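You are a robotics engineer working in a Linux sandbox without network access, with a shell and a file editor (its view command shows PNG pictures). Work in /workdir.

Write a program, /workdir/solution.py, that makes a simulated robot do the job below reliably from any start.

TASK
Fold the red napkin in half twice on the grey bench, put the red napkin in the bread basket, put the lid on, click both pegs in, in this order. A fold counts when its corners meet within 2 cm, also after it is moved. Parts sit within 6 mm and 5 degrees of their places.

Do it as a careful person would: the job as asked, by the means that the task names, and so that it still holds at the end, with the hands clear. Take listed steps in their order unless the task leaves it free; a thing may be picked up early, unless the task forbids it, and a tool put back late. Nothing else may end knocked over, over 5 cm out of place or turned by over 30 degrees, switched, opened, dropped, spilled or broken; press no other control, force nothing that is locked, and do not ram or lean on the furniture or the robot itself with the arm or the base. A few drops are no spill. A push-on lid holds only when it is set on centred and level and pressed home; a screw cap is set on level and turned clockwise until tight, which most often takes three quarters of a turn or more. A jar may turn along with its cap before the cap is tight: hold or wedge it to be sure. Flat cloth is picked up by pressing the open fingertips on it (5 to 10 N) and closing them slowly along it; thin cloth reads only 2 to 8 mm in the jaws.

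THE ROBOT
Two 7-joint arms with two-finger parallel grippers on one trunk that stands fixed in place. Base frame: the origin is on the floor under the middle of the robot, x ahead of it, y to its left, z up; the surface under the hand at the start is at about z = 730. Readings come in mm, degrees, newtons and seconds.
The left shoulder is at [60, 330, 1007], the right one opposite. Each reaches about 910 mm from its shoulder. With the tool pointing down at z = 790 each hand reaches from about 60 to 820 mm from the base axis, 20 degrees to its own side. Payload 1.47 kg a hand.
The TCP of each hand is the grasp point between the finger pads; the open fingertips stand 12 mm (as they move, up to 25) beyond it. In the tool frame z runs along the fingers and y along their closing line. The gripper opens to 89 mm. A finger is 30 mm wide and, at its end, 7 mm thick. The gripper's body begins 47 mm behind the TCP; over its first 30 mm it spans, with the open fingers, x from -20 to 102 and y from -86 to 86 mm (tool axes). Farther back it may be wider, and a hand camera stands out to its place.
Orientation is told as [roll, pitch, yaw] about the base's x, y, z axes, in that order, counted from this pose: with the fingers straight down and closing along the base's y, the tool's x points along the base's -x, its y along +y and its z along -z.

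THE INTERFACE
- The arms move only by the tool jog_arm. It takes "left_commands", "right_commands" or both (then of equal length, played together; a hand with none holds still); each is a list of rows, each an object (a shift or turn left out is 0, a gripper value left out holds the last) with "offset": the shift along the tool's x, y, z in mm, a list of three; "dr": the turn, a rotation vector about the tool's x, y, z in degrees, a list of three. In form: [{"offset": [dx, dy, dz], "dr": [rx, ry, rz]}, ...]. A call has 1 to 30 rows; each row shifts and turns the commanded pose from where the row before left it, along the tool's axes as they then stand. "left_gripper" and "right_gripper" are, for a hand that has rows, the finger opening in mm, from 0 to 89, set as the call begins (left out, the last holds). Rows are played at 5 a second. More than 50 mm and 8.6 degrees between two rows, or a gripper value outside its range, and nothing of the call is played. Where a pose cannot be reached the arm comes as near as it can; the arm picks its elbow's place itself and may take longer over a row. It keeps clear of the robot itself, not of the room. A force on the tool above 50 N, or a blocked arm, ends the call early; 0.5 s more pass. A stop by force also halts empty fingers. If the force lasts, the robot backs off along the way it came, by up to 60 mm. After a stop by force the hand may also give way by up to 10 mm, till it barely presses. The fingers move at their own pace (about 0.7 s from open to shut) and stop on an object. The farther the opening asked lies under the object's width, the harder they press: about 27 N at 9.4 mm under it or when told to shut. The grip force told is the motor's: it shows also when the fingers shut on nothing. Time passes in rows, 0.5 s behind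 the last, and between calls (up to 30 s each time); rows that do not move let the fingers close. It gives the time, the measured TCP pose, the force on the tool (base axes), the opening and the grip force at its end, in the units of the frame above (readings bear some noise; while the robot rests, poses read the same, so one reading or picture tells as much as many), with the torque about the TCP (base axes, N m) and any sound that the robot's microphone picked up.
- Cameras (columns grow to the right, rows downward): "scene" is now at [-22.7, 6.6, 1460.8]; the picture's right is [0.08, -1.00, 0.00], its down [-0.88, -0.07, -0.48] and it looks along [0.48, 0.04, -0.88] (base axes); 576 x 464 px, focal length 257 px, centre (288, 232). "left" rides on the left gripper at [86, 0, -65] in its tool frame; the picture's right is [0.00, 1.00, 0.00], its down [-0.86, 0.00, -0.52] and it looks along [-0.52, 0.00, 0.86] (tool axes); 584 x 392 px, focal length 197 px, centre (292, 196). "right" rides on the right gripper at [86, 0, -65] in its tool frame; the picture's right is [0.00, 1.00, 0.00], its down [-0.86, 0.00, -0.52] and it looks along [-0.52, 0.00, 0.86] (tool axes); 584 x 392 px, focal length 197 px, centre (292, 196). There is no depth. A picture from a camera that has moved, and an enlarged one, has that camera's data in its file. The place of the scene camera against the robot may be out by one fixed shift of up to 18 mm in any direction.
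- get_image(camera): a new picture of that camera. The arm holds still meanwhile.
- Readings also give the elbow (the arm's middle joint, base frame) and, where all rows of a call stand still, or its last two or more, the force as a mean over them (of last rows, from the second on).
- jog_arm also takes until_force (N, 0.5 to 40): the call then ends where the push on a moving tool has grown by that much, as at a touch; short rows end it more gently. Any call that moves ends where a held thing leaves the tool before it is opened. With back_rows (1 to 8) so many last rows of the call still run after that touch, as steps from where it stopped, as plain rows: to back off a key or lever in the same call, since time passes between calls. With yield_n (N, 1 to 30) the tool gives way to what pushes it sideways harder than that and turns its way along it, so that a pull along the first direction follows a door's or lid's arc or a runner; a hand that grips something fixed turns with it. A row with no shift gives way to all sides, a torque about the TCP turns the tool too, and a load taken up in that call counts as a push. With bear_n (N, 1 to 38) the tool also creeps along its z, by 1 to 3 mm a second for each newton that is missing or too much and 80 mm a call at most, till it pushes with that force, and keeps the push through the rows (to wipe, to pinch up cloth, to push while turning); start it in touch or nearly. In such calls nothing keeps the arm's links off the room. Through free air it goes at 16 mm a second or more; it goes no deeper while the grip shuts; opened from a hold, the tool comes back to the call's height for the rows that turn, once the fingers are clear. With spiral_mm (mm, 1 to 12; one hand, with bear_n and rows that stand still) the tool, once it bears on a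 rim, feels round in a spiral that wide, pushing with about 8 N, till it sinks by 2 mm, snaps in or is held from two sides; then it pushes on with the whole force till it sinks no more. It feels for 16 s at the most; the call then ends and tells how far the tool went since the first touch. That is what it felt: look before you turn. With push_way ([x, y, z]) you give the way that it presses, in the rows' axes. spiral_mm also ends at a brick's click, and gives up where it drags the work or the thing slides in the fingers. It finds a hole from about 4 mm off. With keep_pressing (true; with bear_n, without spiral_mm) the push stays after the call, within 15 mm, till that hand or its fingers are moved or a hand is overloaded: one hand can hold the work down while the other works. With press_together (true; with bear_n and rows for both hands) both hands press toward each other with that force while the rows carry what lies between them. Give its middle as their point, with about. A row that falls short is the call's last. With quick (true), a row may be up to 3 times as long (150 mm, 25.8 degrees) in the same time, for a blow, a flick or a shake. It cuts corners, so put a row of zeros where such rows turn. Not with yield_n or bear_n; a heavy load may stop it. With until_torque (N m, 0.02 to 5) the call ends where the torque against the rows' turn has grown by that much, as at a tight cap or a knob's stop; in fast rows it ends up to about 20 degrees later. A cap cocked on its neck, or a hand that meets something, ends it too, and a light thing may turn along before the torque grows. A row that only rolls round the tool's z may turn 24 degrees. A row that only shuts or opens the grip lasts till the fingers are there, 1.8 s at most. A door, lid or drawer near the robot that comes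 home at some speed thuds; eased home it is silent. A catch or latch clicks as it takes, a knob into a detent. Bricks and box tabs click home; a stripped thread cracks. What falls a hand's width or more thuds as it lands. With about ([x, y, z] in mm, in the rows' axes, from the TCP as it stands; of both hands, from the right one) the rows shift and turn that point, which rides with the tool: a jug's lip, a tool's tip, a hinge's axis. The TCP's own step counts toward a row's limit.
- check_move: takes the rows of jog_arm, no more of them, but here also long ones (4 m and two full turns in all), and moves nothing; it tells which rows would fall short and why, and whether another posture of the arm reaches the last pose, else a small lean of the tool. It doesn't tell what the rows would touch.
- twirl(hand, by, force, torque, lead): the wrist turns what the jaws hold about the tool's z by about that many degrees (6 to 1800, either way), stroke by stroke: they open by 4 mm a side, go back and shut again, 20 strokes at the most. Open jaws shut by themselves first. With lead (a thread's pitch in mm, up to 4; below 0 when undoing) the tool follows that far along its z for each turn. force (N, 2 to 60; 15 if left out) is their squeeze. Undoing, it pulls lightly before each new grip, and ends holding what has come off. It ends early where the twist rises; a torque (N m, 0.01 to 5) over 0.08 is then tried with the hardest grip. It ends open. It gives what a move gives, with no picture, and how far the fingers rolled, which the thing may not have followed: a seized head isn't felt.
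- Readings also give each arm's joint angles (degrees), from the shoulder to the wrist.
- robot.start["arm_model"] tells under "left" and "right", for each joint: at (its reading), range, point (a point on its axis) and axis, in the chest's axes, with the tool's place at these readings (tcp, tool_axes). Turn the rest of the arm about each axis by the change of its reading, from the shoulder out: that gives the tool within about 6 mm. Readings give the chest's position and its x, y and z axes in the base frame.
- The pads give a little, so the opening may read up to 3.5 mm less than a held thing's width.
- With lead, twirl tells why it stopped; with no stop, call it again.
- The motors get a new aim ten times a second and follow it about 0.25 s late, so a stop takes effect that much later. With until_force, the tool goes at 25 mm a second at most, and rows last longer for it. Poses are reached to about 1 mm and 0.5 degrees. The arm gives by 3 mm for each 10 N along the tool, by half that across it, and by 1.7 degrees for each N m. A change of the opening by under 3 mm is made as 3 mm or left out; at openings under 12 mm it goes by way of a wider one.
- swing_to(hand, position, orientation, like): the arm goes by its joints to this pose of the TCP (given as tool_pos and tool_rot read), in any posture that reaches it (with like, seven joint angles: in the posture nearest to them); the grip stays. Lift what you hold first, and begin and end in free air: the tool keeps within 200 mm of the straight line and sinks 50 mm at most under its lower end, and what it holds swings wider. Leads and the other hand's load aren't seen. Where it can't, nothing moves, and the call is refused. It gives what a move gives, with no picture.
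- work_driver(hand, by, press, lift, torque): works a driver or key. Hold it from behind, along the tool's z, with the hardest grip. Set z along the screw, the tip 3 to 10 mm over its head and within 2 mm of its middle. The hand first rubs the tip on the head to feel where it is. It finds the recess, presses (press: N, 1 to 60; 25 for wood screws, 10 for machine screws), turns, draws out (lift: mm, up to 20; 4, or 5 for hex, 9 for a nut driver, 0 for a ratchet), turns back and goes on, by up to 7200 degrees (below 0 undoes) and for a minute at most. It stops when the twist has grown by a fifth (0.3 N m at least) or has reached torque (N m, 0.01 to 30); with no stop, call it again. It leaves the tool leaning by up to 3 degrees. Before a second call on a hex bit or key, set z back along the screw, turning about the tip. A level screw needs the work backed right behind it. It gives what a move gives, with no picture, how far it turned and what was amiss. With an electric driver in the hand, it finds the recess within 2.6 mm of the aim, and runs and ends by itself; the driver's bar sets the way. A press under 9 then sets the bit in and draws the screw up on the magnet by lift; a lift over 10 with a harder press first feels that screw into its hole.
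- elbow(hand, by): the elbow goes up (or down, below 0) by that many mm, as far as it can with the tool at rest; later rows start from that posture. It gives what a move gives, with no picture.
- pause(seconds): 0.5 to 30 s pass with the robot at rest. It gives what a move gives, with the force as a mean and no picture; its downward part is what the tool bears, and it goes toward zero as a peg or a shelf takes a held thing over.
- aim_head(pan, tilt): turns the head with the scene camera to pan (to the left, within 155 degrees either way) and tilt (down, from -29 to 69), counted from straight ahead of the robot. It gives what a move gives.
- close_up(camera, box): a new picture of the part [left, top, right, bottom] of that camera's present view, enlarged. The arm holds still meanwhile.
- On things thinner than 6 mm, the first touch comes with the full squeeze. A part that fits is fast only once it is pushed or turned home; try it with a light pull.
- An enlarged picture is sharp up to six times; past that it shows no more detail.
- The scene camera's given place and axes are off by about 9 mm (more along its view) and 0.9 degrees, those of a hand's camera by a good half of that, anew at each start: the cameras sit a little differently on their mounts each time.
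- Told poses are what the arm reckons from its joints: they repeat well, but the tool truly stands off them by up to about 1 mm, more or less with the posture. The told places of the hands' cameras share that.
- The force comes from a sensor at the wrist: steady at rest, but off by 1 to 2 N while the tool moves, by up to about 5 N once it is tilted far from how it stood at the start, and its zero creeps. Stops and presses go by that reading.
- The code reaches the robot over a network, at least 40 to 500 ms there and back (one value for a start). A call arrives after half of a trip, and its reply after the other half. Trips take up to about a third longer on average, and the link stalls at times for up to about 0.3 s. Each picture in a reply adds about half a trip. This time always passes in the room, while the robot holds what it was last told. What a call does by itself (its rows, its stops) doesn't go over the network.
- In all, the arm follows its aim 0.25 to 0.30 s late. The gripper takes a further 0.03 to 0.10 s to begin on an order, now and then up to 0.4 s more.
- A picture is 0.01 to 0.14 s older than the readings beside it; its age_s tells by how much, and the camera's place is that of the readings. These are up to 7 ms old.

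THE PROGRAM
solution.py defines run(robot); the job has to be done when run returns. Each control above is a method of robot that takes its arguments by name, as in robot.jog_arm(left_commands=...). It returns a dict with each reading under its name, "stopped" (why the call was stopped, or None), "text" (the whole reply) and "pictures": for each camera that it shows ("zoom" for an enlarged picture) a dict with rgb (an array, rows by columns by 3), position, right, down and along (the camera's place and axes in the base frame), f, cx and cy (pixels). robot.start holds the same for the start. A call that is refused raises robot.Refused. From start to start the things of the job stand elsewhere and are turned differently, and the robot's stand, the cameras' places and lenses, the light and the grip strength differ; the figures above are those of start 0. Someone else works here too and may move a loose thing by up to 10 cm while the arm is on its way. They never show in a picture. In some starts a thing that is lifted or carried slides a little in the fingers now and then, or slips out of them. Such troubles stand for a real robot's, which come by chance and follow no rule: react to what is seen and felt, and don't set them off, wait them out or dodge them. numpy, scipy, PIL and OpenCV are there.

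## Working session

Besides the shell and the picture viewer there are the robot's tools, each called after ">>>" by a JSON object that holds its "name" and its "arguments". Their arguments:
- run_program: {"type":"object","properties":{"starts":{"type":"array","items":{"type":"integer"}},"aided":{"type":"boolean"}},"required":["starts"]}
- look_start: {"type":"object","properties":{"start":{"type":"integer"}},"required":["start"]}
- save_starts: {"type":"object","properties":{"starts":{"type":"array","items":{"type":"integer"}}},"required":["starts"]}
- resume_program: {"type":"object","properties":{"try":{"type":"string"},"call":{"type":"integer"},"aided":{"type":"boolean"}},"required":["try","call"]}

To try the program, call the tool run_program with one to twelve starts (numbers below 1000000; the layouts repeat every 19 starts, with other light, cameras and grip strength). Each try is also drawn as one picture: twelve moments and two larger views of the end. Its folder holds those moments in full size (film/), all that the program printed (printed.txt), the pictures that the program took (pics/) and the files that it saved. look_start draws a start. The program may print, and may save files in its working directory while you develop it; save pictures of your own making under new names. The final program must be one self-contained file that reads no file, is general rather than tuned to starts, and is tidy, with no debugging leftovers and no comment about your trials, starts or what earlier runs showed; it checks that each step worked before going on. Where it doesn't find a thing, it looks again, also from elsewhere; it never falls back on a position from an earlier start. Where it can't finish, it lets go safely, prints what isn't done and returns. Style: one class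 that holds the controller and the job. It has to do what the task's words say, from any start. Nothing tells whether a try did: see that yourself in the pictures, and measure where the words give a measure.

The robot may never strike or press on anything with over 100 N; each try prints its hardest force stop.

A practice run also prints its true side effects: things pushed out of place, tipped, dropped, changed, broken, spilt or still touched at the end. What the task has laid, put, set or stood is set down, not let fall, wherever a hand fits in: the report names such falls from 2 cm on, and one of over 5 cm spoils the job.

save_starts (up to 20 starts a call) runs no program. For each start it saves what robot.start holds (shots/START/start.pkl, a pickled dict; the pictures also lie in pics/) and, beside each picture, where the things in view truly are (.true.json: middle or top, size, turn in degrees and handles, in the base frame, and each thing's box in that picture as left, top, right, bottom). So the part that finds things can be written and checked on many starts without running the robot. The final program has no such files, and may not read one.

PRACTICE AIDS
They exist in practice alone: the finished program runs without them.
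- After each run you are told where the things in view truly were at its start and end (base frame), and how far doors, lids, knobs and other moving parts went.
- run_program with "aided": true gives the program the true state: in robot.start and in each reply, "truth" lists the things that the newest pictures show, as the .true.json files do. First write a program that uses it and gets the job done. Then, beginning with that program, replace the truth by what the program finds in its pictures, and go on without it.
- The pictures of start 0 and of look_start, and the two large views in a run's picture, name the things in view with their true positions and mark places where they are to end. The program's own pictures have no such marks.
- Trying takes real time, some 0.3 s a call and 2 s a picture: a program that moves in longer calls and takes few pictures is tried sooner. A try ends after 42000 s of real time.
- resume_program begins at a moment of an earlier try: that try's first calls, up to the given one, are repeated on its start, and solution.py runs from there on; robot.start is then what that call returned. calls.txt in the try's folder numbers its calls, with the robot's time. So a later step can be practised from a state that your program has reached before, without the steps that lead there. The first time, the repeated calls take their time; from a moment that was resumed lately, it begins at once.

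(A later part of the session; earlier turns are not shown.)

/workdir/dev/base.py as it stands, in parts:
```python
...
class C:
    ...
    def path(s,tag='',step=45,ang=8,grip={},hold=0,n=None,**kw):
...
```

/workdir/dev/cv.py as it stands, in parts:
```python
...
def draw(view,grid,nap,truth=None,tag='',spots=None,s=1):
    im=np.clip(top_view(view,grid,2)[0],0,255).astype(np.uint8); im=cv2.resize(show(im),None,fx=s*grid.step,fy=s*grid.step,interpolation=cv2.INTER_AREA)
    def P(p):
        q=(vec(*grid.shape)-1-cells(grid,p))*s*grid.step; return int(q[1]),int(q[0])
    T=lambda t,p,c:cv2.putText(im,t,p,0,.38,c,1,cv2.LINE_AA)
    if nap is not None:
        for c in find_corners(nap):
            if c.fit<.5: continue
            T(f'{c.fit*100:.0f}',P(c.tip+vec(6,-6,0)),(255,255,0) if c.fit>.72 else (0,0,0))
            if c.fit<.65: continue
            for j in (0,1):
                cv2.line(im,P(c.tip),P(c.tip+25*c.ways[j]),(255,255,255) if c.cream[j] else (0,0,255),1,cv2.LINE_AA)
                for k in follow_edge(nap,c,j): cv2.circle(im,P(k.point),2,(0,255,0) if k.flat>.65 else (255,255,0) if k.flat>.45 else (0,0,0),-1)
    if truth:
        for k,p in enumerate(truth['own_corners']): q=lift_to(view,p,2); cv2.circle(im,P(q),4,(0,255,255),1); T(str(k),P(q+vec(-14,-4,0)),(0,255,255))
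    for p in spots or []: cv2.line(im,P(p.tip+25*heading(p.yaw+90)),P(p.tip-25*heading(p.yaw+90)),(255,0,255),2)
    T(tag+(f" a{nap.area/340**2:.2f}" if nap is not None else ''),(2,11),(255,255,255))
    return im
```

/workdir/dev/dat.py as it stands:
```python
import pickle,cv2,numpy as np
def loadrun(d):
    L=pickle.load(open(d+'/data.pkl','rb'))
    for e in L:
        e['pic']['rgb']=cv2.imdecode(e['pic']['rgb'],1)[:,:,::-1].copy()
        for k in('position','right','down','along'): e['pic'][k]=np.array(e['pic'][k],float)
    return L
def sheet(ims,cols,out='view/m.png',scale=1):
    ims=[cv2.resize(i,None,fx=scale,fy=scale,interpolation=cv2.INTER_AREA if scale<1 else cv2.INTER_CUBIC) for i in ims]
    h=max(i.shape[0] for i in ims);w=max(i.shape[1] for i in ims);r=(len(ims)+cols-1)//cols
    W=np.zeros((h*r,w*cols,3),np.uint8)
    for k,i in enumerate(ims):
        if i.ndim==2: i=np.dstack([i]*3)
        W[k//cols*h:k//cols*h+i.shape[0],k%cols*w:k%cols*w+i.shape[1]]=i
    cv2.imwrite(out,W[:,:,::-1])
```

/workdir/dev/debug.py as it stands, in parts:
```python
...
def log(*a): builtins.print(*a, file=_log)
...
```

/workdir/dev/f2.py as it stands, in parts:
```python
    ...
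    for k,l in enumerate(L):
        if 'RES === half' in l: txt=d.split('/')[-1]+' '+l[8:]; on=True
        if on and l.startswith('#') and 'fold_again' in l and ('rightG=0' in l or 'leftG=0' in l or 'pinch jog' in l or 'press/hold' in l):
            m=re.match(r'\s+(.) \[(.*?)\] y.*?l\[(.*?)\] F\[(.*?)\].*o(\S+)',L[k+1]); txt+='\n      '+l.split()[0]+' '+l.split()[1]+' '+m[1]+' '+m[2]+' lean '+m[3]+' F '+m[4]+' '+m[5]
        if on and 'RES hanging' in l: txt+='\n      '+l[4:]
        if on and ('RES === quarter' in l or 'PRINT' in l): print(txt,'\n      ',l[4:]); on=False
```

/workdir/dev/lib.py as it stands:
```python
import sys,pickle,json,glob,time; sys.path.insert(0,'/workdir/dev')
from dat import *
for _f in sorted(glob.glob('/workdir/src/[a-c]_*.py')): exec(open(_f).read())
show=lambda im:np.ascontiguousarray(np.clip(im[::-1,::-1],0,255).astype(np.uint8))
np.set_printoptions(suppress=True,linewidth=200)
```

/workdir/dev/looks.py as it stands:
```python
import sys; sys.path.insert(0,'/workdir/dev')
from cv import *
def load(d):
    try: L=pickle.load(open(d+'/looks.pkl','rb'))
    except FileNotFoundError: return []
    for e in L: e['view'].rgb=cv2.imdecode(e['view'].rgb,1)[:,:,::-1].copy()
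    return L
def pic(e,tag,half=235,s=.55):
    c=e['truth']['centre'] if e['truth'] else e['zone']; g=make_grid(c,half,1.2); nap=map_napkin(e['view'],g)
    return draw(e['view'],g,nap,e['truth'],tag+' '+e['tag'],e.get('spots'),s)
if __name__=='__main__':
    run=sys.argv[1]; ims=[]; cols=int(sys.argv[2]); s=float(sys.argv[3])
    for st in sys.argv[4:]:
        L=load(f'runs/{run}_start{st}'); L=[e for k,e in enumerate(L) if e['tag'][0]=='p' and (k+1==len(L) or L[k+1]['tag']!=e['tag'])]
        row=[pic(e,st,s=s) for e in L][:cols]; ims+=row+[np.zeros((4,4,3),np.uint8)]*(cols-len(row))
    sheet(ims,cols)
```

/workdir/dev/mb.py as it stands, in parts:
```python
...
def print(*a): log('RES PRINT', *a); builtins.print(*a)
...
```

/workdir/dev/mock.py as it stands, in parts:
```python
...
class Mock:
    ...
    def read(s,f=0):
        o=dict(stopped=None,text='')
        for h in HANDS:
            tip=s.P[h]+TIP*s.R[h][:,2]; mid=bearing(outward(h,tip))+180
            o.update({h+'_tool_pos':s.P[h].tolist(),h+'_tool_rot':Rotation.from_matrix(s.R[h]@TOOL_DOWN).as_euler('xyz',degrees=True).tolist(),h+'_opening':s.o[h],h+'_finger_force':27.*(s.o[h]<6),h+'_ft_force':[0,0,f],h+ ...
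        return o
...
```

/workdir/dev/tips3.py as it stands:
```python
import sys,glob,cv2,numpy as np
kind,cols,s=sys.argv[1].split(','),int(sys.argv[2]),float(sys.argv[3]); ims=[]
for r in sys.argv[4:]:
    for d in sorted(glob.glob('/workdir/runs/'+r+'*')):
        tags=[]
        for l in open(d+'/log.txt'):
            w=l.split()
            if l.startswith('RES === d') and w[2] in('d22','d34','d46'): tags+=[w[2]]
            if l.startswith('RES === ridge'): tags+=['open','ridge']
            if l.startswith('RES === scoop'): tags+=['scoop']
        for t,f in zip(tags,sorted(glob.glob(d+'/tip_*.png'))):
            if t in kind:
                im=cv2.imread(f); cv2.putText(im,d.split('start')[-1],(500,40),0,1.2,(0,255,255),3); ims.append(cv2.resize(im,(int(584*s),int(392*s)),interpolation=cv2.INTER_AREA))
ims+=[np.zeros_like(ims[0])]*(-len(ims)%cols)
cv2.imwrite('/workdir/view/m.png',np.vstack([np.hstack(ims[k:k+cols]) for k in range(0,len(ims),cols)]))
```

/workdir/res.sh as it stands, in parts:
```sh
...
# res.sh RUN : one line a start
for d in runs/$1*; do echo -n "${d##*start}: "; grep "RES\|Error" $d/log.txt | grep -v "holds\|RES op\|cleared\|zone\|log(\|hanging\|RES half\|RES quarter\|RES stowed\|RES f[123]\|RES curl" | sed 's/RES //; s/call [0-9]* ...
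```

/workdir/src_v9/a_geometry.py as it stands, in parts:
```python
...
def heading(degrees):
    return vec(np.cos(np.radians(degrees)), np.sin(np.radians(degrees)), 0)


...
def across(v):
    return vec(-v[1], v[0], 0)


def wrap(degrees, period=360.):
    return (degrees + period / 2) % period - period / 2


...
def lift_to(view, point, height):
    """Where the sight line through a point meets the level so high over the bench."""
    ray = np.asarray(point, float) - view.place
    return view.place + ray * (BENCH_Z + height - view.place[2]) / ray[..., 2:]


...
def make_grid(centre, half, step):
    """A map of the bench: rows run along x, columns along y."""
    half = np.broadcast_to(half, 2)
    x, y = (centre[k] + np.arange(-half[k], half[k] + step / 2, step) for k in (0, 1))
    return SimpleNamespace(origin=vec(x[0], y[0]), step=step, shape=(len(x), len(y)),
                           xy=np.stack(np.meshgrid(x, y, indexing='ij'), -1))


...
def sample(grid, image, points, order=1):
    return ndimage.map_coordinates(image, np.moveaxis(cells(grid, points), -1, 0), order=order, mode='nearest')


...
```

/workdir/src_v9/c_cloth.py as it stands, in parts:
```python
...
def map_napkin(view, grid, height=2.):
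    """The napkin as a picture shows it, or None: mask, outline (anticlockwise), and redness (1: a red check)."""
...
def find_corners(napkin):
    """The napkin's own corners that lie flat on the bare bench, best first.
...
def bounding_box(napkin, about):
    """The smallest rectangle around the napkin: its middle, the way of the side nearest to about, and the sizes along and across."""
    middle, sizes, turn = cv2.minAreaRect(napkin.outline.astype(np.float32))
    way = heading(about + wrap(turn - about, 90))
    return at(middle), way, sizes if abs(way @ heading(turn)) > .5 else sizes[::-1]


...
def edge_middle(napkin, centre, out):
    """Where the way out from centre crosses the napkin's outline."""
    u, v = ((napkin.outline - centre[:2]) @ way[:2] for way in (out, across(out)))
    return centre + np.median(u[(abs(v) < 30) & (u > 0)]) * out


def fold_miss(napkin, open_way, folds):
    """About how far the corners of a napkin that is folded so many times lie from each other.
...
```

View /workdir/view/m.png

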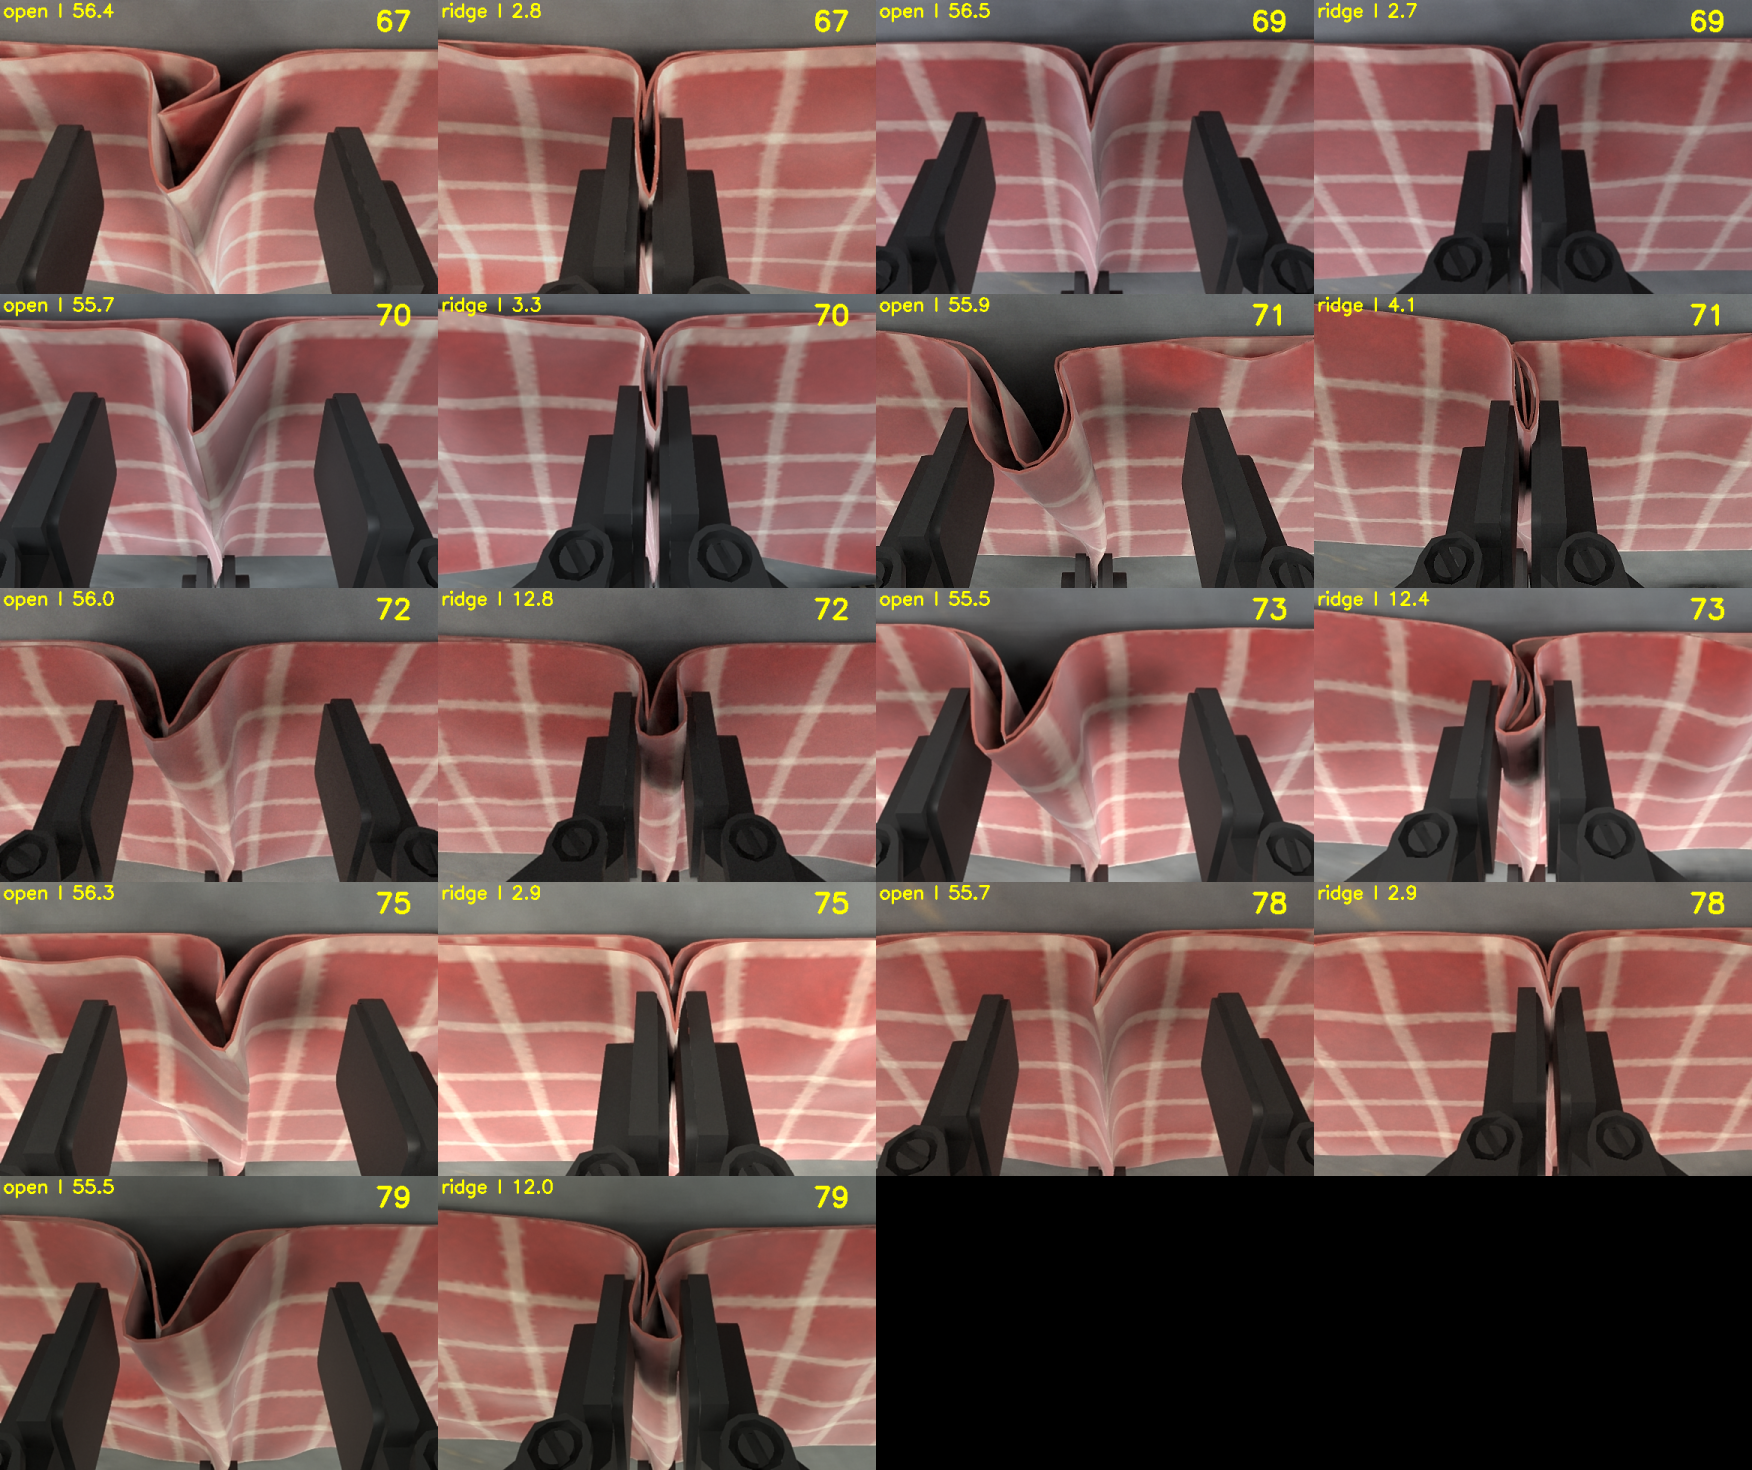

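```bash
cd /workdir; cat dev/cv.py | head -30; cat > dev/t36.py <<'E'
import sys; sys.path.insert(0,'/workdir/dev')
from looks import *
import glob,re
for d in sorted(glob.glob('runs/1[01][0-9]_start*')):
    L=load(d)
    if not L: continue
    lines=open(d+'/log.txt').read().split('\n')
    for k,e in enumerate(L):
        if e['tag']!='half' or not e['truth']: continue
        g=make_grid(e['truth']['centre'],(290,250),1.2); nap=map_napkin(e['view'],g)
        if nap is None: continue
        m=fold_miss(nap,heading(60),1)
        if m>21: continue
        centre,way,_=bounding_box(nap,60); fold=edge_middle(nap,centre,-way)+17*way
        Q=np.array(e['truth']['own_corners'])-fold; u,v=Q@way,Q@across(way)
        pick=lambda limp,side: next((k for k in range(4) if k%2==limp and v[k]*side>0),0)
        T,B=(pick(0,1),pick(1,-1)),(pick(1,1),pick(0,-1))
        i=next((i for i,l in enumerate(lines) if l.startswith('RES half call %d '%e['call'])),None)
        out=[]
        for l in lines[i+2:]:
            if l.startswith('RES op'): out.append(l[7:])
            if l.startswith('RES === ridge') or l.startswith('RES hanging'): out.append(l[4:].split('op')[-1] if 'hanging' in l else l[8:])
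            if 'PRINT' in l or '=== quarter' in l or '=== half' in l: out.append(l[8:].replace('T Trying again: ','!')[:30]); break
        tw=np.degrees(np.arctan2(u[T[0]]-u[T[1]]+u[B[0]]-u[B[1]],680))
        print(d[5:],'T %.1f B %.1f mean %.1f'%(v[list(T)].mean(),v[list(B)].mean(),v.mean()),'skew %.1f'%tw,'hand', 'L' if e['view'].axes[1,1]<0 else 'R', ' '.join(out))
E
python3 dev/t36.py
```

```text
from lib import *
def draw(view,grid,nap,truth=None,tag='',spots=None,s=1):
    im=np.clip(top_view(view,grid,2)[0],0,255).astype(np.uint8); im=cv2.resize(show(im),None,fx=s*grid.step,fy=s*grid.step,interpolation=cv2.INTER_AREA)
    def P(p):
        q=(vec(*grid.shape)-1-cells(grid,p))*s*grid.step; return int(q[1]),int(q[0])
    T=lambda t,p,c:cv2.putText(im,t,p,0,.38,c,1,cv2.LINE_AA)
    if nap is not None:
        for c in find_corners(nap):
            if c.fit<.5: continue
            T(f'{c.fit*100:.0f}',P(c.tip+vec(6,-6,0)),(255,255,0) if c.fit>.72 else (0,0,0))
            if c.fit<.65: continue
            for j in (0,1):
                cv2.line(im,P(c.tip),P(c.tip+25*c.ways[j]),(255,255,255) if c.cream[j] else (0,0,255),1,cv2.LINE_AA)
                for k in follow_edge(nap,c,j): cv2.circle(im,P(k.point),2,(0,255,0) if k.flat>.65 else (255,255,0) if k.flat>.45 else (0,0,0),-1)
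    if truth:
        for k,p in enumerate(truth['own_corners']): q=lift_to(view,p,2); cv2.circle(im,P(q),4,(0,255,255),1); T(str(k),P(q+vec(-14,-4,0)),(0,255,255))
    for p in spots or []: cv2.line(im,P(p.tip+25*heading(p.yaw+90)),P(p.tip-25*heading(p.yaw+90)),(255,0,255),2)
    T(tag+(f" a{nap.area/340**2:.2f}" if nap is not None else ''),(2,11),(255,255,255))
    return im
104_start19 T -2.7 B -3.6 mean -3.2 skew -0.5 hand L half true 2 seen 8
105_start19 T -2.6 B -3.6 mean -3.1 skew -0.5 hand L half true 2 seen 8
112_start40 T 3.9 B 0.5 mean 2.2 skew 0.6 hand L half true 5 seen 9
112_start41 T 8.4 B -2.1 mean 3.2 skew 1.3 hand L half true 25 seen 14
112_start41 T 2.4 B -6.3 mean -1.9 skew 0.6 hand L half true 21 seen 14
112_start43 T 0.6 B 1.8 mean 1.2 skew -0.2 hand L half true 4 seen 6
112_start44 T 0.8 B 0.1 mean 0.4 skew 0.3 hand L half true 6 seen 8
112_start45 T 0.9 B -3.1 mean -1.1 skew -0.0 hand L half true 13 seen 16
112_start47 T 2.9 B -0.0 mean 1.4 skew -0.1 hand L half true 7 seen 14
112_start47 T -0.2 B -0.2 mean -0.2 skew 0.0 hand L half true 13 seen 17
112_start48 T 5.8 B 1.7 mean 3.8 skew -0.0 hand L half true 6 seen 10
112_start49 T 1.2 B -0.5 mean 0.3 skew -0.5 hand L half true 9 seen 6
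112_start50 T 7.0 B 5.7 mean 6.3 skew 0.8 hand L half true 4 seen 15
112_start51 T 4.1 B 3.9 mean 4.0 skew -0.5 hand L half true 9 seen 15
112_start51 T 3.1 B 0.6 mean 1.9 skew 0.5 hand L half true 6 seen 17
116_start54 T 0.4 B 0.9 mean 0.6 skew -0.4 hand L half true 3 seen 11
116_start54 T 4.8 B 3.8 mean 4.3 skew 0.1 hand L half true 4 seen 13
116_start55 T 7.6 B 1.4 mean 4.5 skew 0.1 hand L half true 10 seen 8
116_start55 T 8.6 B 1.9 mean 5.2 skew 0.5 hand L half true 14 seen 6
116_start56 T 3.4 B -2.7 mean 0.3 skew 0.2 hand L half true 7 seen 11
116_start58 T -1.5 B -1.9 mean -1.7 skew 0.3 hand L half true 3 seen 10
116_start60 T 1.4 B -2.4 mean -0.5 skew 0.3 hand L half true 8 seen 10
116_start61 T 1.4 B -1.6 mean -0.1 skew -1.2 hand L half true 34 seen 13
116_start62 T 2.8 B 0.9 mean 1.9 skew -0.4 hand L half true 9 seen 15
116_start63 T -0.6 B -4.5 mean -2.6 skew -0.6 hand L half true 21 seen 17
116_start64 T -0.4 B -8.2 mean -4.3 skew -0.5 hand L half true 17 seen 19
116_start65 T 4.9 B 5.3 mean 5.1 skew 0.5 hand R half true 8 seen 7
116_start65 T 7.4 B 4.8 mean 6.1 skew 0.3 hand R half true 6 seen 18
116_start66 T 4.8 B -4.4 mean 0.2 skew -0.0 hand L half true 9 seen 17
116_start66 T 2.8 B -6.0 mean -1.6 skew 0.6 hand L half true 10 seen 20
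117_start39 T 5.4 B -1.0 mean 2.2 skew 0.0 hand L half true 7 seen 5
117_start40 T 6.1 B 1.8 mean 4.0 skew -0.4 hand L half true 7 seen 6
117_start41 T 7.7 B -3.2 mean 2.2 skew 1.6 hand L half true 19 seen 10
117_start41 T 6.4 B -4.0 mean 1.2 skew 1.8 hand L half true 19 seen 16
117_start43 T 0.8 B -1.1 mean -0.1 skew -0.0 hand L half true 4 seen 4
117_start44 T 2.0 B 3.1 mean 2.6 skew 0.2 hand L half true 8 seen 12
117_start44 T 1.0 B 2.3 mean 1.6 skew 0.0 hand L half true 10 seen 7
117_start45 T -4.8 B 0.2 mean -2.3 skew -0.6 hand L half true 9 seen 8
117_start47 T 6.1 B -4.9 mean 0.6 skew 1.4 hand L half true 18 seen 18
117_start47 T 5.7 B -4.4 mean 0.6 skew 0.6 hand L half true 13 seen 11
117_start48 T 4.9 B 2.5 mean 3.7 skew 0.3 hand L half true 4 seen 7
117_start51 T 2.4 B 0.6 mean 1.5 skew -0.3 hand L half true 5 seen 7
118_start67 T 4.0 B -1.9 mean 1.1 skew -0.0 hand L half true 6 seen 6
118_start69 T 1.7 B 1.2 mean 1.4 skew -0.2 hand L half true 13 seen 14
118_start70 T 1.7 B -0.0 mean 0.8 skew 0.5 hand L half true 8 seen 7
118_start71 T 1.9 B 1.3 mean 1.6 skew -0.2 hand L half true 11 seen 9
118_start72 T -1.6 B -4.2 mean -2.9 skew 0.7 hand L half true 5 seen 5
118_start73 T 0.5 B -4.8 mean -2.1 skew 0.8 hand L half true 11 seen 7
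118_start74 T 0.8 B -6.0 mean -2.6 skew 0.5 hand L half true 7 seen 7
118_start75 T 4.0 B 1.2 mean 2.6 skew 0.5 hand L half true 4 seen 8
118_start78 T 6.0 B -1.1 mean 2.5 skew -0.0 hand L half true 12 seen 7
118_start79 T 0.3 B -9.9 mean -4.8 skew -1.9 hand L half true 27 seen 4
```

```bash
cd /workdir; sed -i 's/for l in lines\[i+2:\]:/for l in lines[i+3:]:/' dev/t36.py; sed -i "s/print(d\[5:\],/print(d[5:],'err',lines[i+2][13:],/" dev/t36.py; python3 dev/t36.py | sort -k12,12n | sed 's/_start/_/'; cat dev/lib.py | head -30
```

```text
118_79 err true 27 seen 4 T 0.3 B -9.9 mean -4.8 skew -1.9 hand L [2.1] [3.3] ridge 3.3 12.0  11.7 3.3 quarter true 129 seen 99
116_64 err true 17 seen 19 T -0.4 B -8.2 mean -4.3 skew -0.5 hand L [3.1, 3.6] [2.5, 3.6] [2.0, 3.6] [4.5, 2.0] [3.6, 2.0] [2.0, 2.5]
104_19 err true 2 seen 8 T -2.7 B -3.6 mean -3.2 skew -0.5 hand L [3.2] ridge 3.2 4.0  4.0 3.2 quarter true 14 seen 7
105_19 err true 2 seen 8 T -2.6 B -3.6 mean -3.1 skew -0.5 hand L [2.0] [2.0] [3.2] ridge 3.2 3.6  3.6 3.2 quarter true 13 seen 5
118_72 err true 5 seen 5 T -1.6 B -4.2 mean -2.9 skew 0.7 hand L [4.1] ridge 3.5 12.8  12.5 3.5 quarter true 122 seen 65
116_63 err true 21 seen 17 T -0.6 B -4.5 mean -2.6 skew -0.6 hand L [2.8] ridge 2.8 3.7  3.7 2.8 quarter true 13 seen 10
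118_74 err true 7 seen 7 T 0.8 B -6.0 mean -2.6 skew 0.5 hand L [2.4] [2.4] [2.4] !only one layer of the napkin 
117_45 err true 9 seen 8 T -4.8 B 0.2 mean -2.3 skew -0.6 hand L [2.5] [2.5] [2.9] ridge 2.9 3.2  2.9 2.9 quarter true 67 seen 99
118_73 err true 11 seen 7 T 0.5 B -4.8 mean -2.1 skew 0.8 hand L [3.7] ridge 3.7 12.4  12.4 3.7 quarter true 67 seen 69
112_41 err true 21 seen 14 T 2.4 B -6.3 mean -1.9 skew 0.6 hand L [2.0] [3.6] ridge 3.6 0.0 !the ridge in the napkin was m
116_58 err true 3 seen 10 T -1.5 B -1.9 mean -1.7 skew 0.3 hand L [2.9] ridge 2.9 12.3 !the ridge in the napkin was m
116_66 err true 10 seen 20 T 2.8 B -6.0 mean -1.6 skew 0.6 hand L [2.4, 3.1] [5.5, 2.4] [3.1, 7.2] [2.9, 2.9] [2.9, 12.8] [2.9, 1.9] [2.4, 4.0] [1.9, 1.9] [1.9, 10.0]
112_45 err true 13 seen 16 T 0.9 B -3.1 mean -1.1 skew -0.0 hand L [2.9] ridge 2.9 3.6  3.6 2.9 quarter true 16 seen 10
116_60 err true 8 seen 10 T 1.4 B -2.4 mean -0.5 skew 0.3 hand L [3.6] ridge 3.6 3.6  3.6 3.6 quarter true 16 seen 11
112_47 err true 13 seen 17 T -0.2 B -0.2 mean -0.2 skew 0.0 hand L [2.7] ridge 2.7 3.9  3.9 2.7 quarter true 12 seen 12
116_61 err true 34 seen 13 T 1.4 B -1.6 mean -0.1 skew -1.2 hand L [3.9] ridge 3.9 3.5  3.5 3.9 quarter true 35 seen 8
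117_43 err true 4 seen 4 T 0.8 B -1.1 mean -0.1 skew -0.0 hand L [3.7] ridge 3.7 2.8  2.8 3.7 quarter true 10 seen 8
116_66 err true 9 seen 17 T 4.8 B -4.4 mean 0.2 skew -0.0 hand L [2.4, 2.4] [2.4, 2.4]  2.4 2.4 half true 10 seen 20
112_49 err true 9 seen 6 T 1.2 B -0.5 mean 0.3 skew -0.5 hand L [3.6] ridge 3.6 3.9  3.9 3.6 quarter true 9 seen 11
116_56 err true 7 seen 11 T 3.4 B -2.7 mean 0.3 skew 0.2 hand L [3.2] ridge 3.2 3.2  3.2 3.2 !it found no way there; nothin
112_44 err true 6 seen 8 T 0.8 B 0.1 mean 0.4 skew 0.3 hand L [2.7] ridge 2.7 3.2  3.2 2.7 quarter true 14 seen 9
116_54 err true 3 seen 11 T 0.4 B 0.9 mean 0.6 skew -0.4 hand L [2.9] ridge 2.9 4.0  4.0 2.9 quarter true 10 seen 10
117_47 err true 13 seen 11 T 5.7 B -4.4 mean 0.6 skew 0.6 hand L [3.1] ridge 3.1 12.5 ridge 3.1 10.1 !the ridge in the napkin was m
117_47 err true 18 seen 18 T 6.1 B -4.9 mean 0.6 skew 1.4 hand L [3.1] ridge 3.1 10.9 ridge 3.1 2.3 !the ridge in the napkin was m
118_70 err true 8 seen 7 T 1.7 B -0.0 mean 0.8 skew 0.5 hand L [4.0] ridge 4.0 3.3  2.9 3.5 quarter true 30 seen 26
118_67 err true 6 seen 6 T 4.0 B -1.9 mean 1.1 skew -0.0 hand L [3.2] ridge 3.2 2.8  2.8 3.2 quarter true 32 seen 27
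112_43 err true 4 seen 6 T 0.6 B 1.8 mean 1.2 skew -0.2 hand L [3.7] ridge 3.7 3.9  3.9 3.7 quarter true 10 seen 10
117_41 err true 19 seen 16 T 6.4 B -4.0 mean 1.2 skew 1.8 hand L [3.6] ridge 3.6 2.3 ridge 3.6 2.6  2.6 3.3 quarter true 21 seen 14
112_47 err true 7 seen 14 T 2.9 B -0.0 mean 1.4 skew -0.1 hand L [2.7] ridge 2.7 3.5  3.5 2.7 quarter true 60 seen 99
118_69 err true 13 seen 14 T 1.7 B 1.2 mean 1.4 skew -0.2 hand L [2.7] ridge 2.7 2.7  2.7 2.3 quarter true 17 seen 11
117_51 err true 5 seen 7 T 2.4 B 0.6 mean 1.5 skew -0.3 hand L [3.1] ridge 3.1 12.2 ridge 3.1 3.1  3.1 3.1 quarter true 51 seen 99
117_44 err true 10 seen 7 T 1.0 B 2.3 mean 1.6 skew 0.0 hand L [4.1] ridge 4.1 11.6 ridge 4.1 11.9 !the ridge in the napkin was m
118_71 err true 11 seen 9 T 1.9 B 1.3 mean 1.6 skew -0.2 hand L [4.1] ridge 4.1 4.1  3.6 4.1 quarter true 61 seen 73
112_51 err true 6 seen 17 T 3.1 B 0.6 mean 1.9 skew 0.5 hand L [2.7] ridge 2.7 4.1  4.1 2.7 quarter true 13 seen 14
116_62 err true 9 seen 15 T 2.8 B 0.9 mean 1.9 skew -0.4 hand L [4.3] ridge 4.3 4.0  3.2 4.3 quarter true 25 seen 19
112_40 err true 5 seen 9 T 3.9 B 0.5 mean 2.2 skew 0.6 hand L [3.0] ridge 3.0 3.0 !the ridge in the napkin was m
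117_39 err true 7 seen 5 T 5.4 B -1.0 mean 2.2 skew 0.0 hand L [3.5] ridge 3.5 2.3 ridge 3.5 2.3 !the ridge in the napkin was m
117_41 err true 19 seen 10 T 7.7 B -3.2 mean 2.2 skew 1.6 hand L half true 19 seen 16
118_78 err true 12 seen 7 T 6.0 B -1.1 mean 2.5 skew -0.0 hand L [3.5] ridge 3.5 2.9  2.9 3.5 quarter true 20 seen 13
117_44 err true 8 seen 12 T 2.0 B 3.1 mean 2.6 skew 0.2 hand L half true 10 seen 7
118_75 err true 4 seen 8 T 4.0 B 1.2 mean 2.6 skew 0.5 hand L [2.9] ridge 2.9 2.9  2.9 2.4 quarter true 14 seen 9
112_41 err true 25 seen 14 T 8.4 B -2.1 mean 3.2 skew 1.3 hand L [3.3] ridge 3.3 3.3  3.3 3.3 quarter true 27 seen 15
117_48 err true 4 seen 7 T 4.9 B 2.5 mean 3.7 skew 0.3 hand L [3.6] ridge 3.6 3.6  3.6 3.6 quarter true 7 seen 5
112_48 err true 6 seen 10 T 5.8 B 1.7 mean 3.8 skew -0.0 hand L [3.1] ridge 3.1 2.8 !the ridge in the napkin was m
112_51 err true 9 seen 15 T 4.1 B 3.9 mean 4.0 skew -0.5 hand L [2.7] ridge 2.7 3.1  3.1 2.7 quarter true 17 seen 17
117_40 err true 7 seen 6 T 6.1 B 1.8 mean 4.0 skew -0.4 hand L [3.0] ridge 3.0 3.0  3.0 3.0 quarter true 24 seen 27
116_54 err true 4 seen 13 T 4.8 B 3.8 mean 4.3 skew 0.1 hand L [2.9] ridge 2.9 2.0 !the ridge in the napkin was m
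116_55 err true 10 seen 8 T 7.6 B 1.4 mean 4.5 skew 0.1 hand L [3.5] ridge 3.5 2.9  2.9 3.5 quarter true 38 seen 33
116_65 err true 8 seen 7 T 4.9 B 5.3 mean 5.1 skew 0.5 hand R [3.2] ridge 3.2 2.1  1.5 3.2 quarter true 121 seen 99
116_55 err true 14 seen 6 T 8.6 B 1.9 mean 5.2 skew 0.5 hand L [3.5] ridge 3.5 3.5  3.5 3.5 quarter true 16 seen 9
116_65 err true 6 seen 18 T 7.4 B 4.8 mean 6.1 skew 0.3 hand R [3.2, 2.5] [3.2, 2.5] [2.1, 12.7]
112_50 err true 4 seen 15 T 7.0 B 5.7 mean 6.3 skew 0.8 hand L [4.0] ridge 4.0 4.0  4.0 4.0 quarter true 12 seen 9
import sys,pickle,json,glob,time; sys.path.insert(0,'/workdir/dev')
from dat import *
for _f in sorted(glob.glob('/workdir/src/[a-c]_*.py')): exec(open(_f).read())
show=lambda im:np.ascontiguousarray(np.clip(im[::-1,::-1],0,255).astype(np.uint8))
np.set_printoptions(suppress=True,linewidth=200)
```

```bash
cd /workdir; python3 dev/tips3.py d22,d34,d46 4 .75 118
```

```text
(no output)
```

View /workdir/view/m.png

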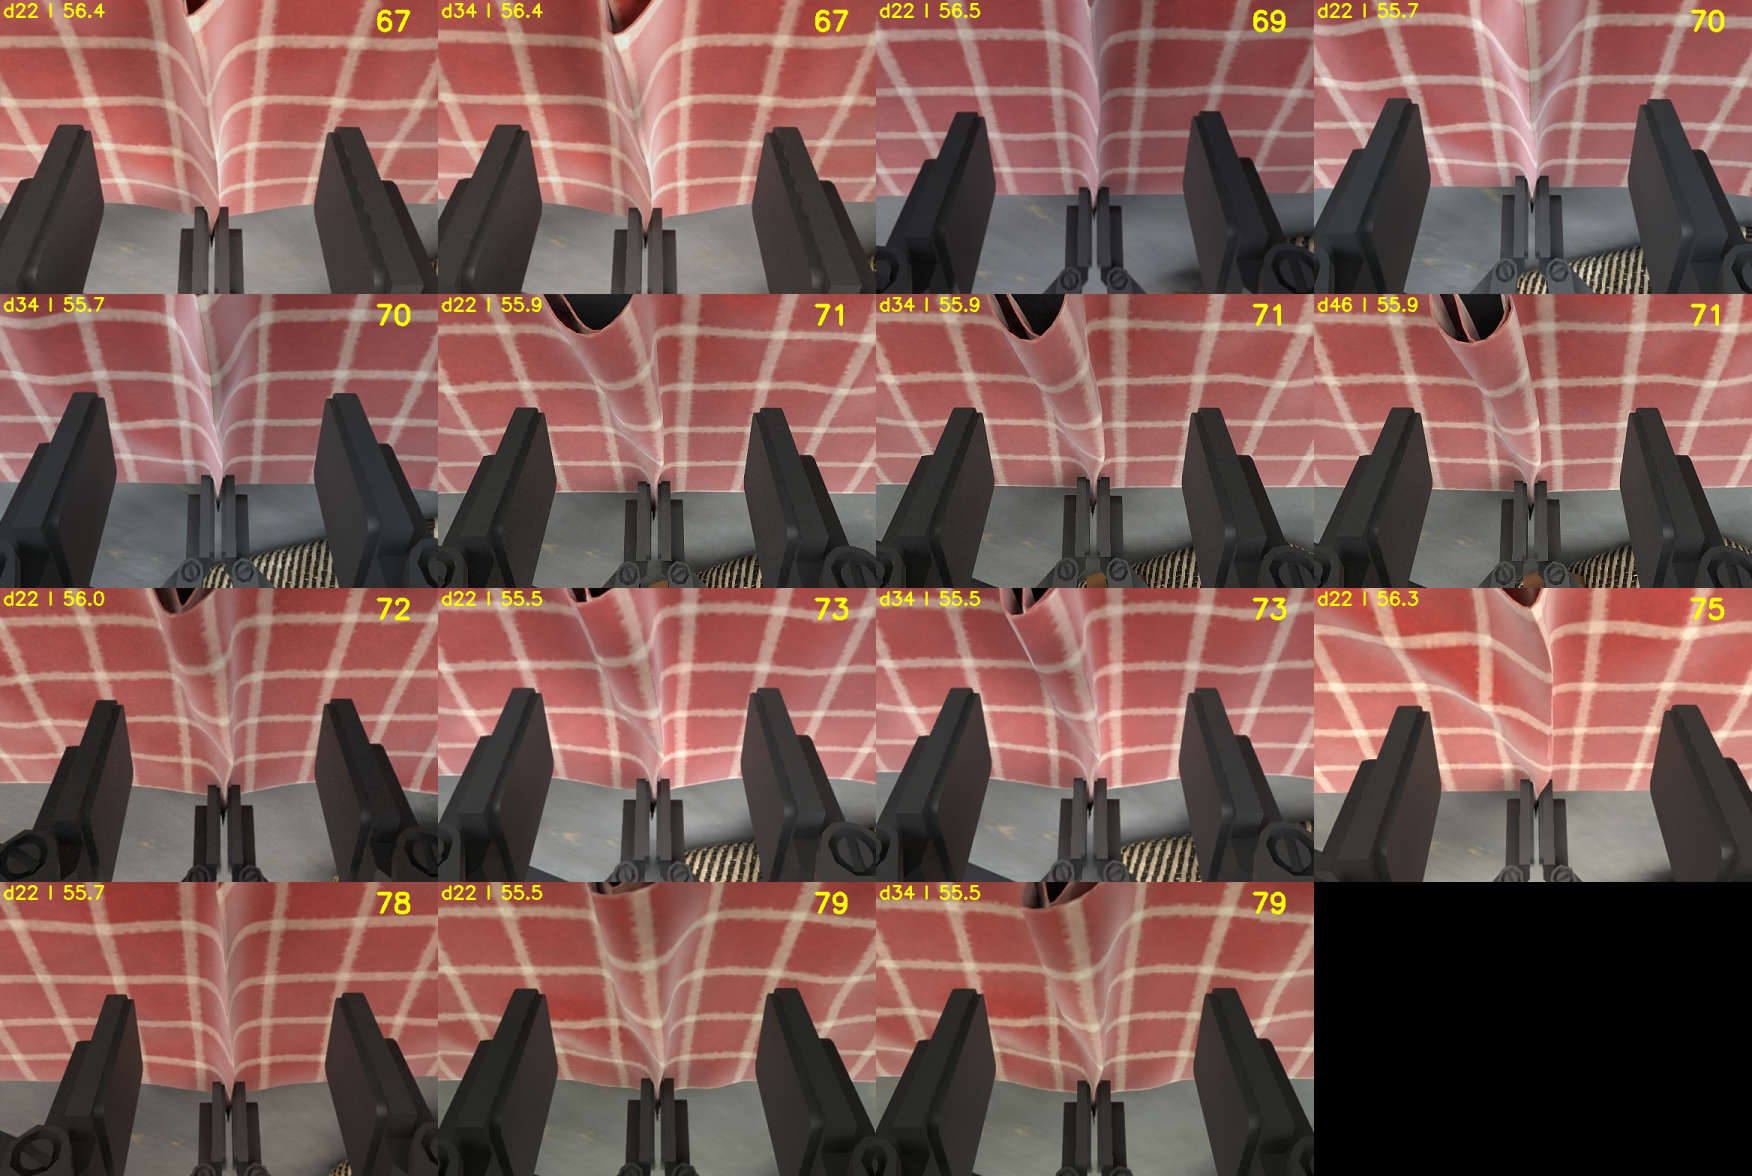

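```bash
cd /workdir; cat > dev/t37.py <<'E'
import sys; sys.path.insert(0,'/workdir/dev')
from looks import *
import glob,re
for d in sorted(glob.glob('runs/11[2678]_start*')):
    L=load(d)
    if not L: continue
    lines=open(d+'/log.txt').read().split('\n')
    for k,e in enumerate(L):
        if e['tag']!='half' or not e['truth']: continue
        g=make_grid(e['truth']['centre'],(290,250),1.2); nap=map_napkin(e['view'],g)
        if nap is None or fold_miss(nap,heading(60),1)>21: continue
        flat=[f for f in L[:k] if f['tag'][0]=='p' and f['truth']]
        if not flat: continue
        f=flat[-1]; fn=map_napkin(f['view'],make_grid(f['truth']['centre'],(290,250),1.2)); Q=np.array(f['truth']['own_corners'])
        cs=[c for c in find_corners(fn) if c.fit>.74]
        err=np.array([min((lift_to(f['view'],q,2)-c.tip for q in Q),key=norm) for c in cs]); shift=np.median(err,0)
        centre,way,_=bounding_box(nap,60); fold=edge_middle(nap,centre,-way)+17*way; ac=across(way)
        H=np.array(e['truth']['own_corners']); side=np.sign((H[2]+H[3]-H[0]-H[1])@ac) if abs((H[2]+H[3]-H[0]-H[1])@ac)>300 else 9*np.sign((H[2]+H[1]-H[0]-H[3])@ac)
        vs=np.arange(-60,60.1,.5); us=np.arange(-10,15,2.)
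        prof=sample(g,nap.redness,fold+vs[:,None,None]*ac+us[None,:,None]*way).mean(1)
        ph=np.arange(-17,17,.25); sc=[prof[abs(wrap(vs-p,34))<3].mean() for p in ph]; st=ph[np.argmin(ndimage.gaussian_filter1d(sc,2))]
        i=next((i for i,l in enumerate(lines) if l.startswith('RES half call %d '%e['call'])),None); out=[]
        for l in lines[i+3:]:
            if l.startswith('RES op'): out.append(l[7:])
            if l.startswith('RES === ridge'): out.append(l[8:])
            if 'PRINT' in l or '=== quarter' in l or '=== half' in l: out.append(l[8:].replace('T Trying again: ','!')[:30]); break
        Qh=H-fold
        print(d[5:].replace('_start','_'),'side',side,'stripe %.1f cam %.1f true stripe %.1f'%(st,shift@ac,st+shift@ac),'mean %.1f'%(Qh@ac).mean(),'sameHand',np.sign(f['view'].axes[1,0])==np.sign(e['view'].axes[1,0]),' '.join(out)[:70])
E
python3 dev/t37.py
```

```text
112_40 side -9.0 stripe -2.0 cam 2.8 true stripe 0.8 mean 2.2 sameHand True [3.0] ridge 3.0 3.0 !the ridge in the napkin was m
112_41 side -9.0 stripe -2.2 cam 4.0 true stripe 1.7 mean 3.2 sameHand True [3.3] ridge 3.3 3.3 quarter true 27 seen 15
112_41 side 9.0 stripe 1.5 cam -2.5 true stripe -1.0 mean -1.9 sameHand True [2.0] [3.6] ridge 3.6 0.0 !the ridge in the napkin was m
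112_43 side 9.0 stripe 0.8 cam -0.5 true stripe 0.2 mean 1.2 sameHand True [3.7] ridge 3.7 3.9 quarter true 10 seen 10
112_44 side 9.0 stripe 2.0 cam -1.4 true stripe 0.6 mean 0.4 sameHand False [2.7] ridge 2.7 3.2 quarter true 14 seen 9
112_45 side -1.0 stripe -1.5 cam -0.4 true stripe -1.9 mean -1.1 sameHand True [2.9] ridge 2.9 3.6 quarter true 16 seen 10
112_47 side -9.0 stripe -1.5 cam 0.7 true stripe -0.8 mean 1.4 sameHand True [2.7] ridge 2.7 3.5 quarter true 60 seen 99
112_47 side 1.0 stripe 2.2 cam 0.9 true stripe 3.1 mean -0.2 sameHand True [2.7] ridge 2.7 3.9 quarter true 12 seen 12
112_48 side -9.0 stripe -2.0 cam 1.2 true stripe -0.8 mean 3.8 sameHand True [3.1] ridge 3.1 2.8 !the ridge in the napkin was m
112_49 side 1.0 stripe 1.0 cam 1.8 true stripe 2.8 mean 0.3 sameHand True [3.6] ridge 3.6 3.9 quarter true 9 seen 11
112_50 side -1.0 stripe -2.5 cam 1.7 true stripe -0.8 mean 6.3 sameHand True [4.0] ridge 4.0 4.0 quarter true 12 seen 9
112_51 side -1.0 stripe -2.5 cam 2.6 true stripe 0.1 mean 4.0 sameHand True [2.7] ridge 2.7 3.1 quarter true 17 seen 17
112_51 side -1.0 stripe -2.0 cam 0.7 true stripe -1.3 mean 1.9 sameHand True [2.7] ridge 2.7 4.1 quarter true 13 seen 14
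116_54 side 9.0 stripe 1.5 cam 0.2 true stripe 1.7 mean 0.6 sameHand True [2.9] ridge 2.9 4.0 quarter true 10 seen 10
116_54 side -9.0 stripe -0.5 cam 1.6 true stripe 1.1 mean 4.3 sameHand True [2.9] ridge 2.9 2.0 !the ridge in the napkin was m
116_55 side -9.0 stripe 2.0 cam 2.3 true stripe 4.3 mean 4.5 sameHand False [3.5] ridge 3.5 2.9 quarter true 38 seen 33
116_55 side -9.0 stripe 0.2 cam 2.2 true stripe 2.5 mean 5.2 sameHand False [3.5] ridge 3.5 3.5 quarter true 16 seen 9
116_56 side -9.0 stripe -2.5 cam -2.1 true stripe -4.6 mean 0.3 sameHand True [3.2] ridge 3.2 3.2 !it found no way there; nothin
116_58 side 9.0 stripe 2.5 cam -0.6 true stripe 1.9 mean -1.7 sameHand True [2.9] ridge 2.9 12.3 !the ridge in the napkin was m
116_60 side 1.0 stripe 1.2 cam -0.9 true stripe 0.3 mean -0.5 sameHand True [3.6] ridge 3.6 3.6 quarter true 16 seen 11
116_61 side -1.0 stripe -3.5 cam 1.3 true stripe -2.2 mean -0.1 sameHand True [3.9] ridge 3.9 3.5 quarter true 35 seen 8
116_62 side 1.0 stripe 2.8 cam 2.2 true stripe 5.0 mean 1.9 sameHand True [4.3] ridge 4.3 4.0 quarter true 25 seen 19
116_63 side -1.0 stripe -3.5 cam -1.4 true stripe -4.9 mean -2.6 sameHand True [2.8] ridge 2.8 3.7 quarter true 13 seen 10
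116_64 side -9.0 stripe -2.2 cam -5.3 true stripe -7.5 mean -4.3 sameHand False [3.1, 3.6] [2.5, 3.6] [2.0, 3.6] [4.5, 2.0] [3.6, 2.0] [2.0, 2.5]
116_65 side -1.0 stripe -3.5 cam 3.9 true stripe 0.4 mean 5.1 sameHand True [3.2] ridge 3.2 2.1 quarter true 121 seen 99
116_65 side -1.0 stripe -1.8 cam 4.1 true stripe 2.4 mean 6.1 sameHand True [3.2, 2.5] [3.2, 2.5] [2.1, 12.7]
116_66 side -9.0 stripe -2.5 cam -1.6 true stripe -4.1 mean 0.2 sameHand True [2.4, 2.4] [2.4, 2.4] half true 10 seen 20
116_66 side -9.0 stripe -0.5 cam -2.1 true stripe -2.6 mean -1.6 sameHand True [2.4, 3.1] [5.5, 2.4] [3.1, 7.2] [2.9, 2.9] [2.9, 12.8] [2.9, 1.9] [2.
117_39 side -9.0 stripe -2.2 cam -0.4 true stripe -2.7 mean 2.2 sameHand True [3.5] ridge 3.5 2.3 ridge 3.5 2.3 !the ridge in the napkin was m
117_40 side -9.0 stripe -2.0 cam 1.7 true stripe -0.3 mean 4.0 sameHand True [3.0] ridge 3.0 3.0 quarter true 24 seen 27
117_41 side -9.0 stripe -1.2 cam -0.5 true stripe -1.7 mean 2.2 sameHand True half true 19 seen 16
117_41 side -9.0 stripe -1.0 cam -0.4 true stripe -1.4 mean 1.2 sameHand True [3.6] ridge 3.6 2.3 ridge 3.6 2.6 quarter true 21 seen 14
117_43 side 9.0 stripe 1.5 cam -0.7 true stripe 0.8 mean -0.1 sameHand True [3.7] ridge 3.7 2.8 quarter true 10 seen 8
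117_44 side -9.0 stripe -1.8 cam 1.3 true stripe -0.5 mean 2.6 sameHand True half true 10 seen 7
117_44 side -9.0 stripe -3.5 cam 1.3 true stripe -2.2 mean 1.6 sameHand True [4.1] ridge 4.1 11.6 ridge 4.1 11.9 !the ridge in the napkin was m
117_45 side 9.0 stripe 2.5 cam -0.4 true stripe 2.1 mean -2.3 sameHand False [2.5] [2.5] [2.9] ridge 2.9 3.2 quarter true 67 seen 99
117_47 side -9.0 stripe 0.2 cam 0.2 true stripe 0.5 mean 0.6 sameHand True [3.1] ridge 3.1 10.9 ridge 3.1 2.3 !the ridge in the napkin was m
117_47 side -9.0 stripe -0.2 cam 0.1 true stripe -0.1 mean 0.6 sameHand True [3.1] ridge 3.1 12.5 ridge 3.1 10.1 !the ridge in the napkin was m
117_48 side -9.0 stripe -1.5 cam 1.6 true stripe 0.1 mean 3.7 sameHand True [3.6] ridge 3.6 3.6 quarter true 7 seen 5
117_51 side 9.0 stripe 2.2 cam 0.5 true stripe 2.8 mean 1.5 sameHand True [3.1] ridge 3.1 12.2 ridge 3.1 3.1 quarter true 51 seen 99
118_67 side -9.0 stripe -2.5 cam -2.8 true stripe -5.3 mean 1.1 sameHand True [3.2] ridge 3.2 2.8 quarter true 32 seen 27
118_69 side -1.0 stripe -3.0 cam -0.1 true stripe -3.1 mean 1.4 sameHand True [2.7] ridge 2.7 2.7 quarter true 17 seen 11
118_70 side -9.0 stripe -3.0 cam 0.3 true stripe -2.7 mean 0.8 sameHand True [4.0] ridge 4.0 3.3 quarter true 30 seen 26
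118_71 side 9.0 stripe 2.5 cam -0.1 true stripe 2.4 mean 1.6 sameHand True [4.1] ridge 4.1 4.1 quarter true 61 seen 73
118_72 side 9.0 stripe 3.2 cam 1.9 true stripe 5.1 mean -2.9 sameHand True [4.1] ridge 3.5 12.8 quarter true 122 seen 65
118_73 side 9.0 stripe 3.0 cam -1.5 true stripe 1.5 mean -2.1 sameHand True [3.7] ridge 3.7 12.4 quarter true 67 seen 69
118_74 side -9.0 stripe -2.5 cam -1.3 true stripe -3.8 mean -2.6 sameHand False [2.4] [2.4] [2.4] !only one layer of the napkin 
118_75 side -9.0 stripe -0.5 cam 0.3 true stripe -0.2 mean 2.6 sameHand True [2.9] ridge 2.9 2.9 quarter true 14 seen 9
118_78 side -1.0 stripe -1.8 cam 1.7 true stripe -0.0 mean 2.5 sameHand True [3.5] ridge 3.5 2.9 quarter true 20 seen 13
118_79 side 9.0 stripe 1.0 cam -1.7 true stripe -0.7 mean -4.8 sameHand True [2.1] [3.3] ridge 3.3 12.0 quarter true 129 seen 99
```

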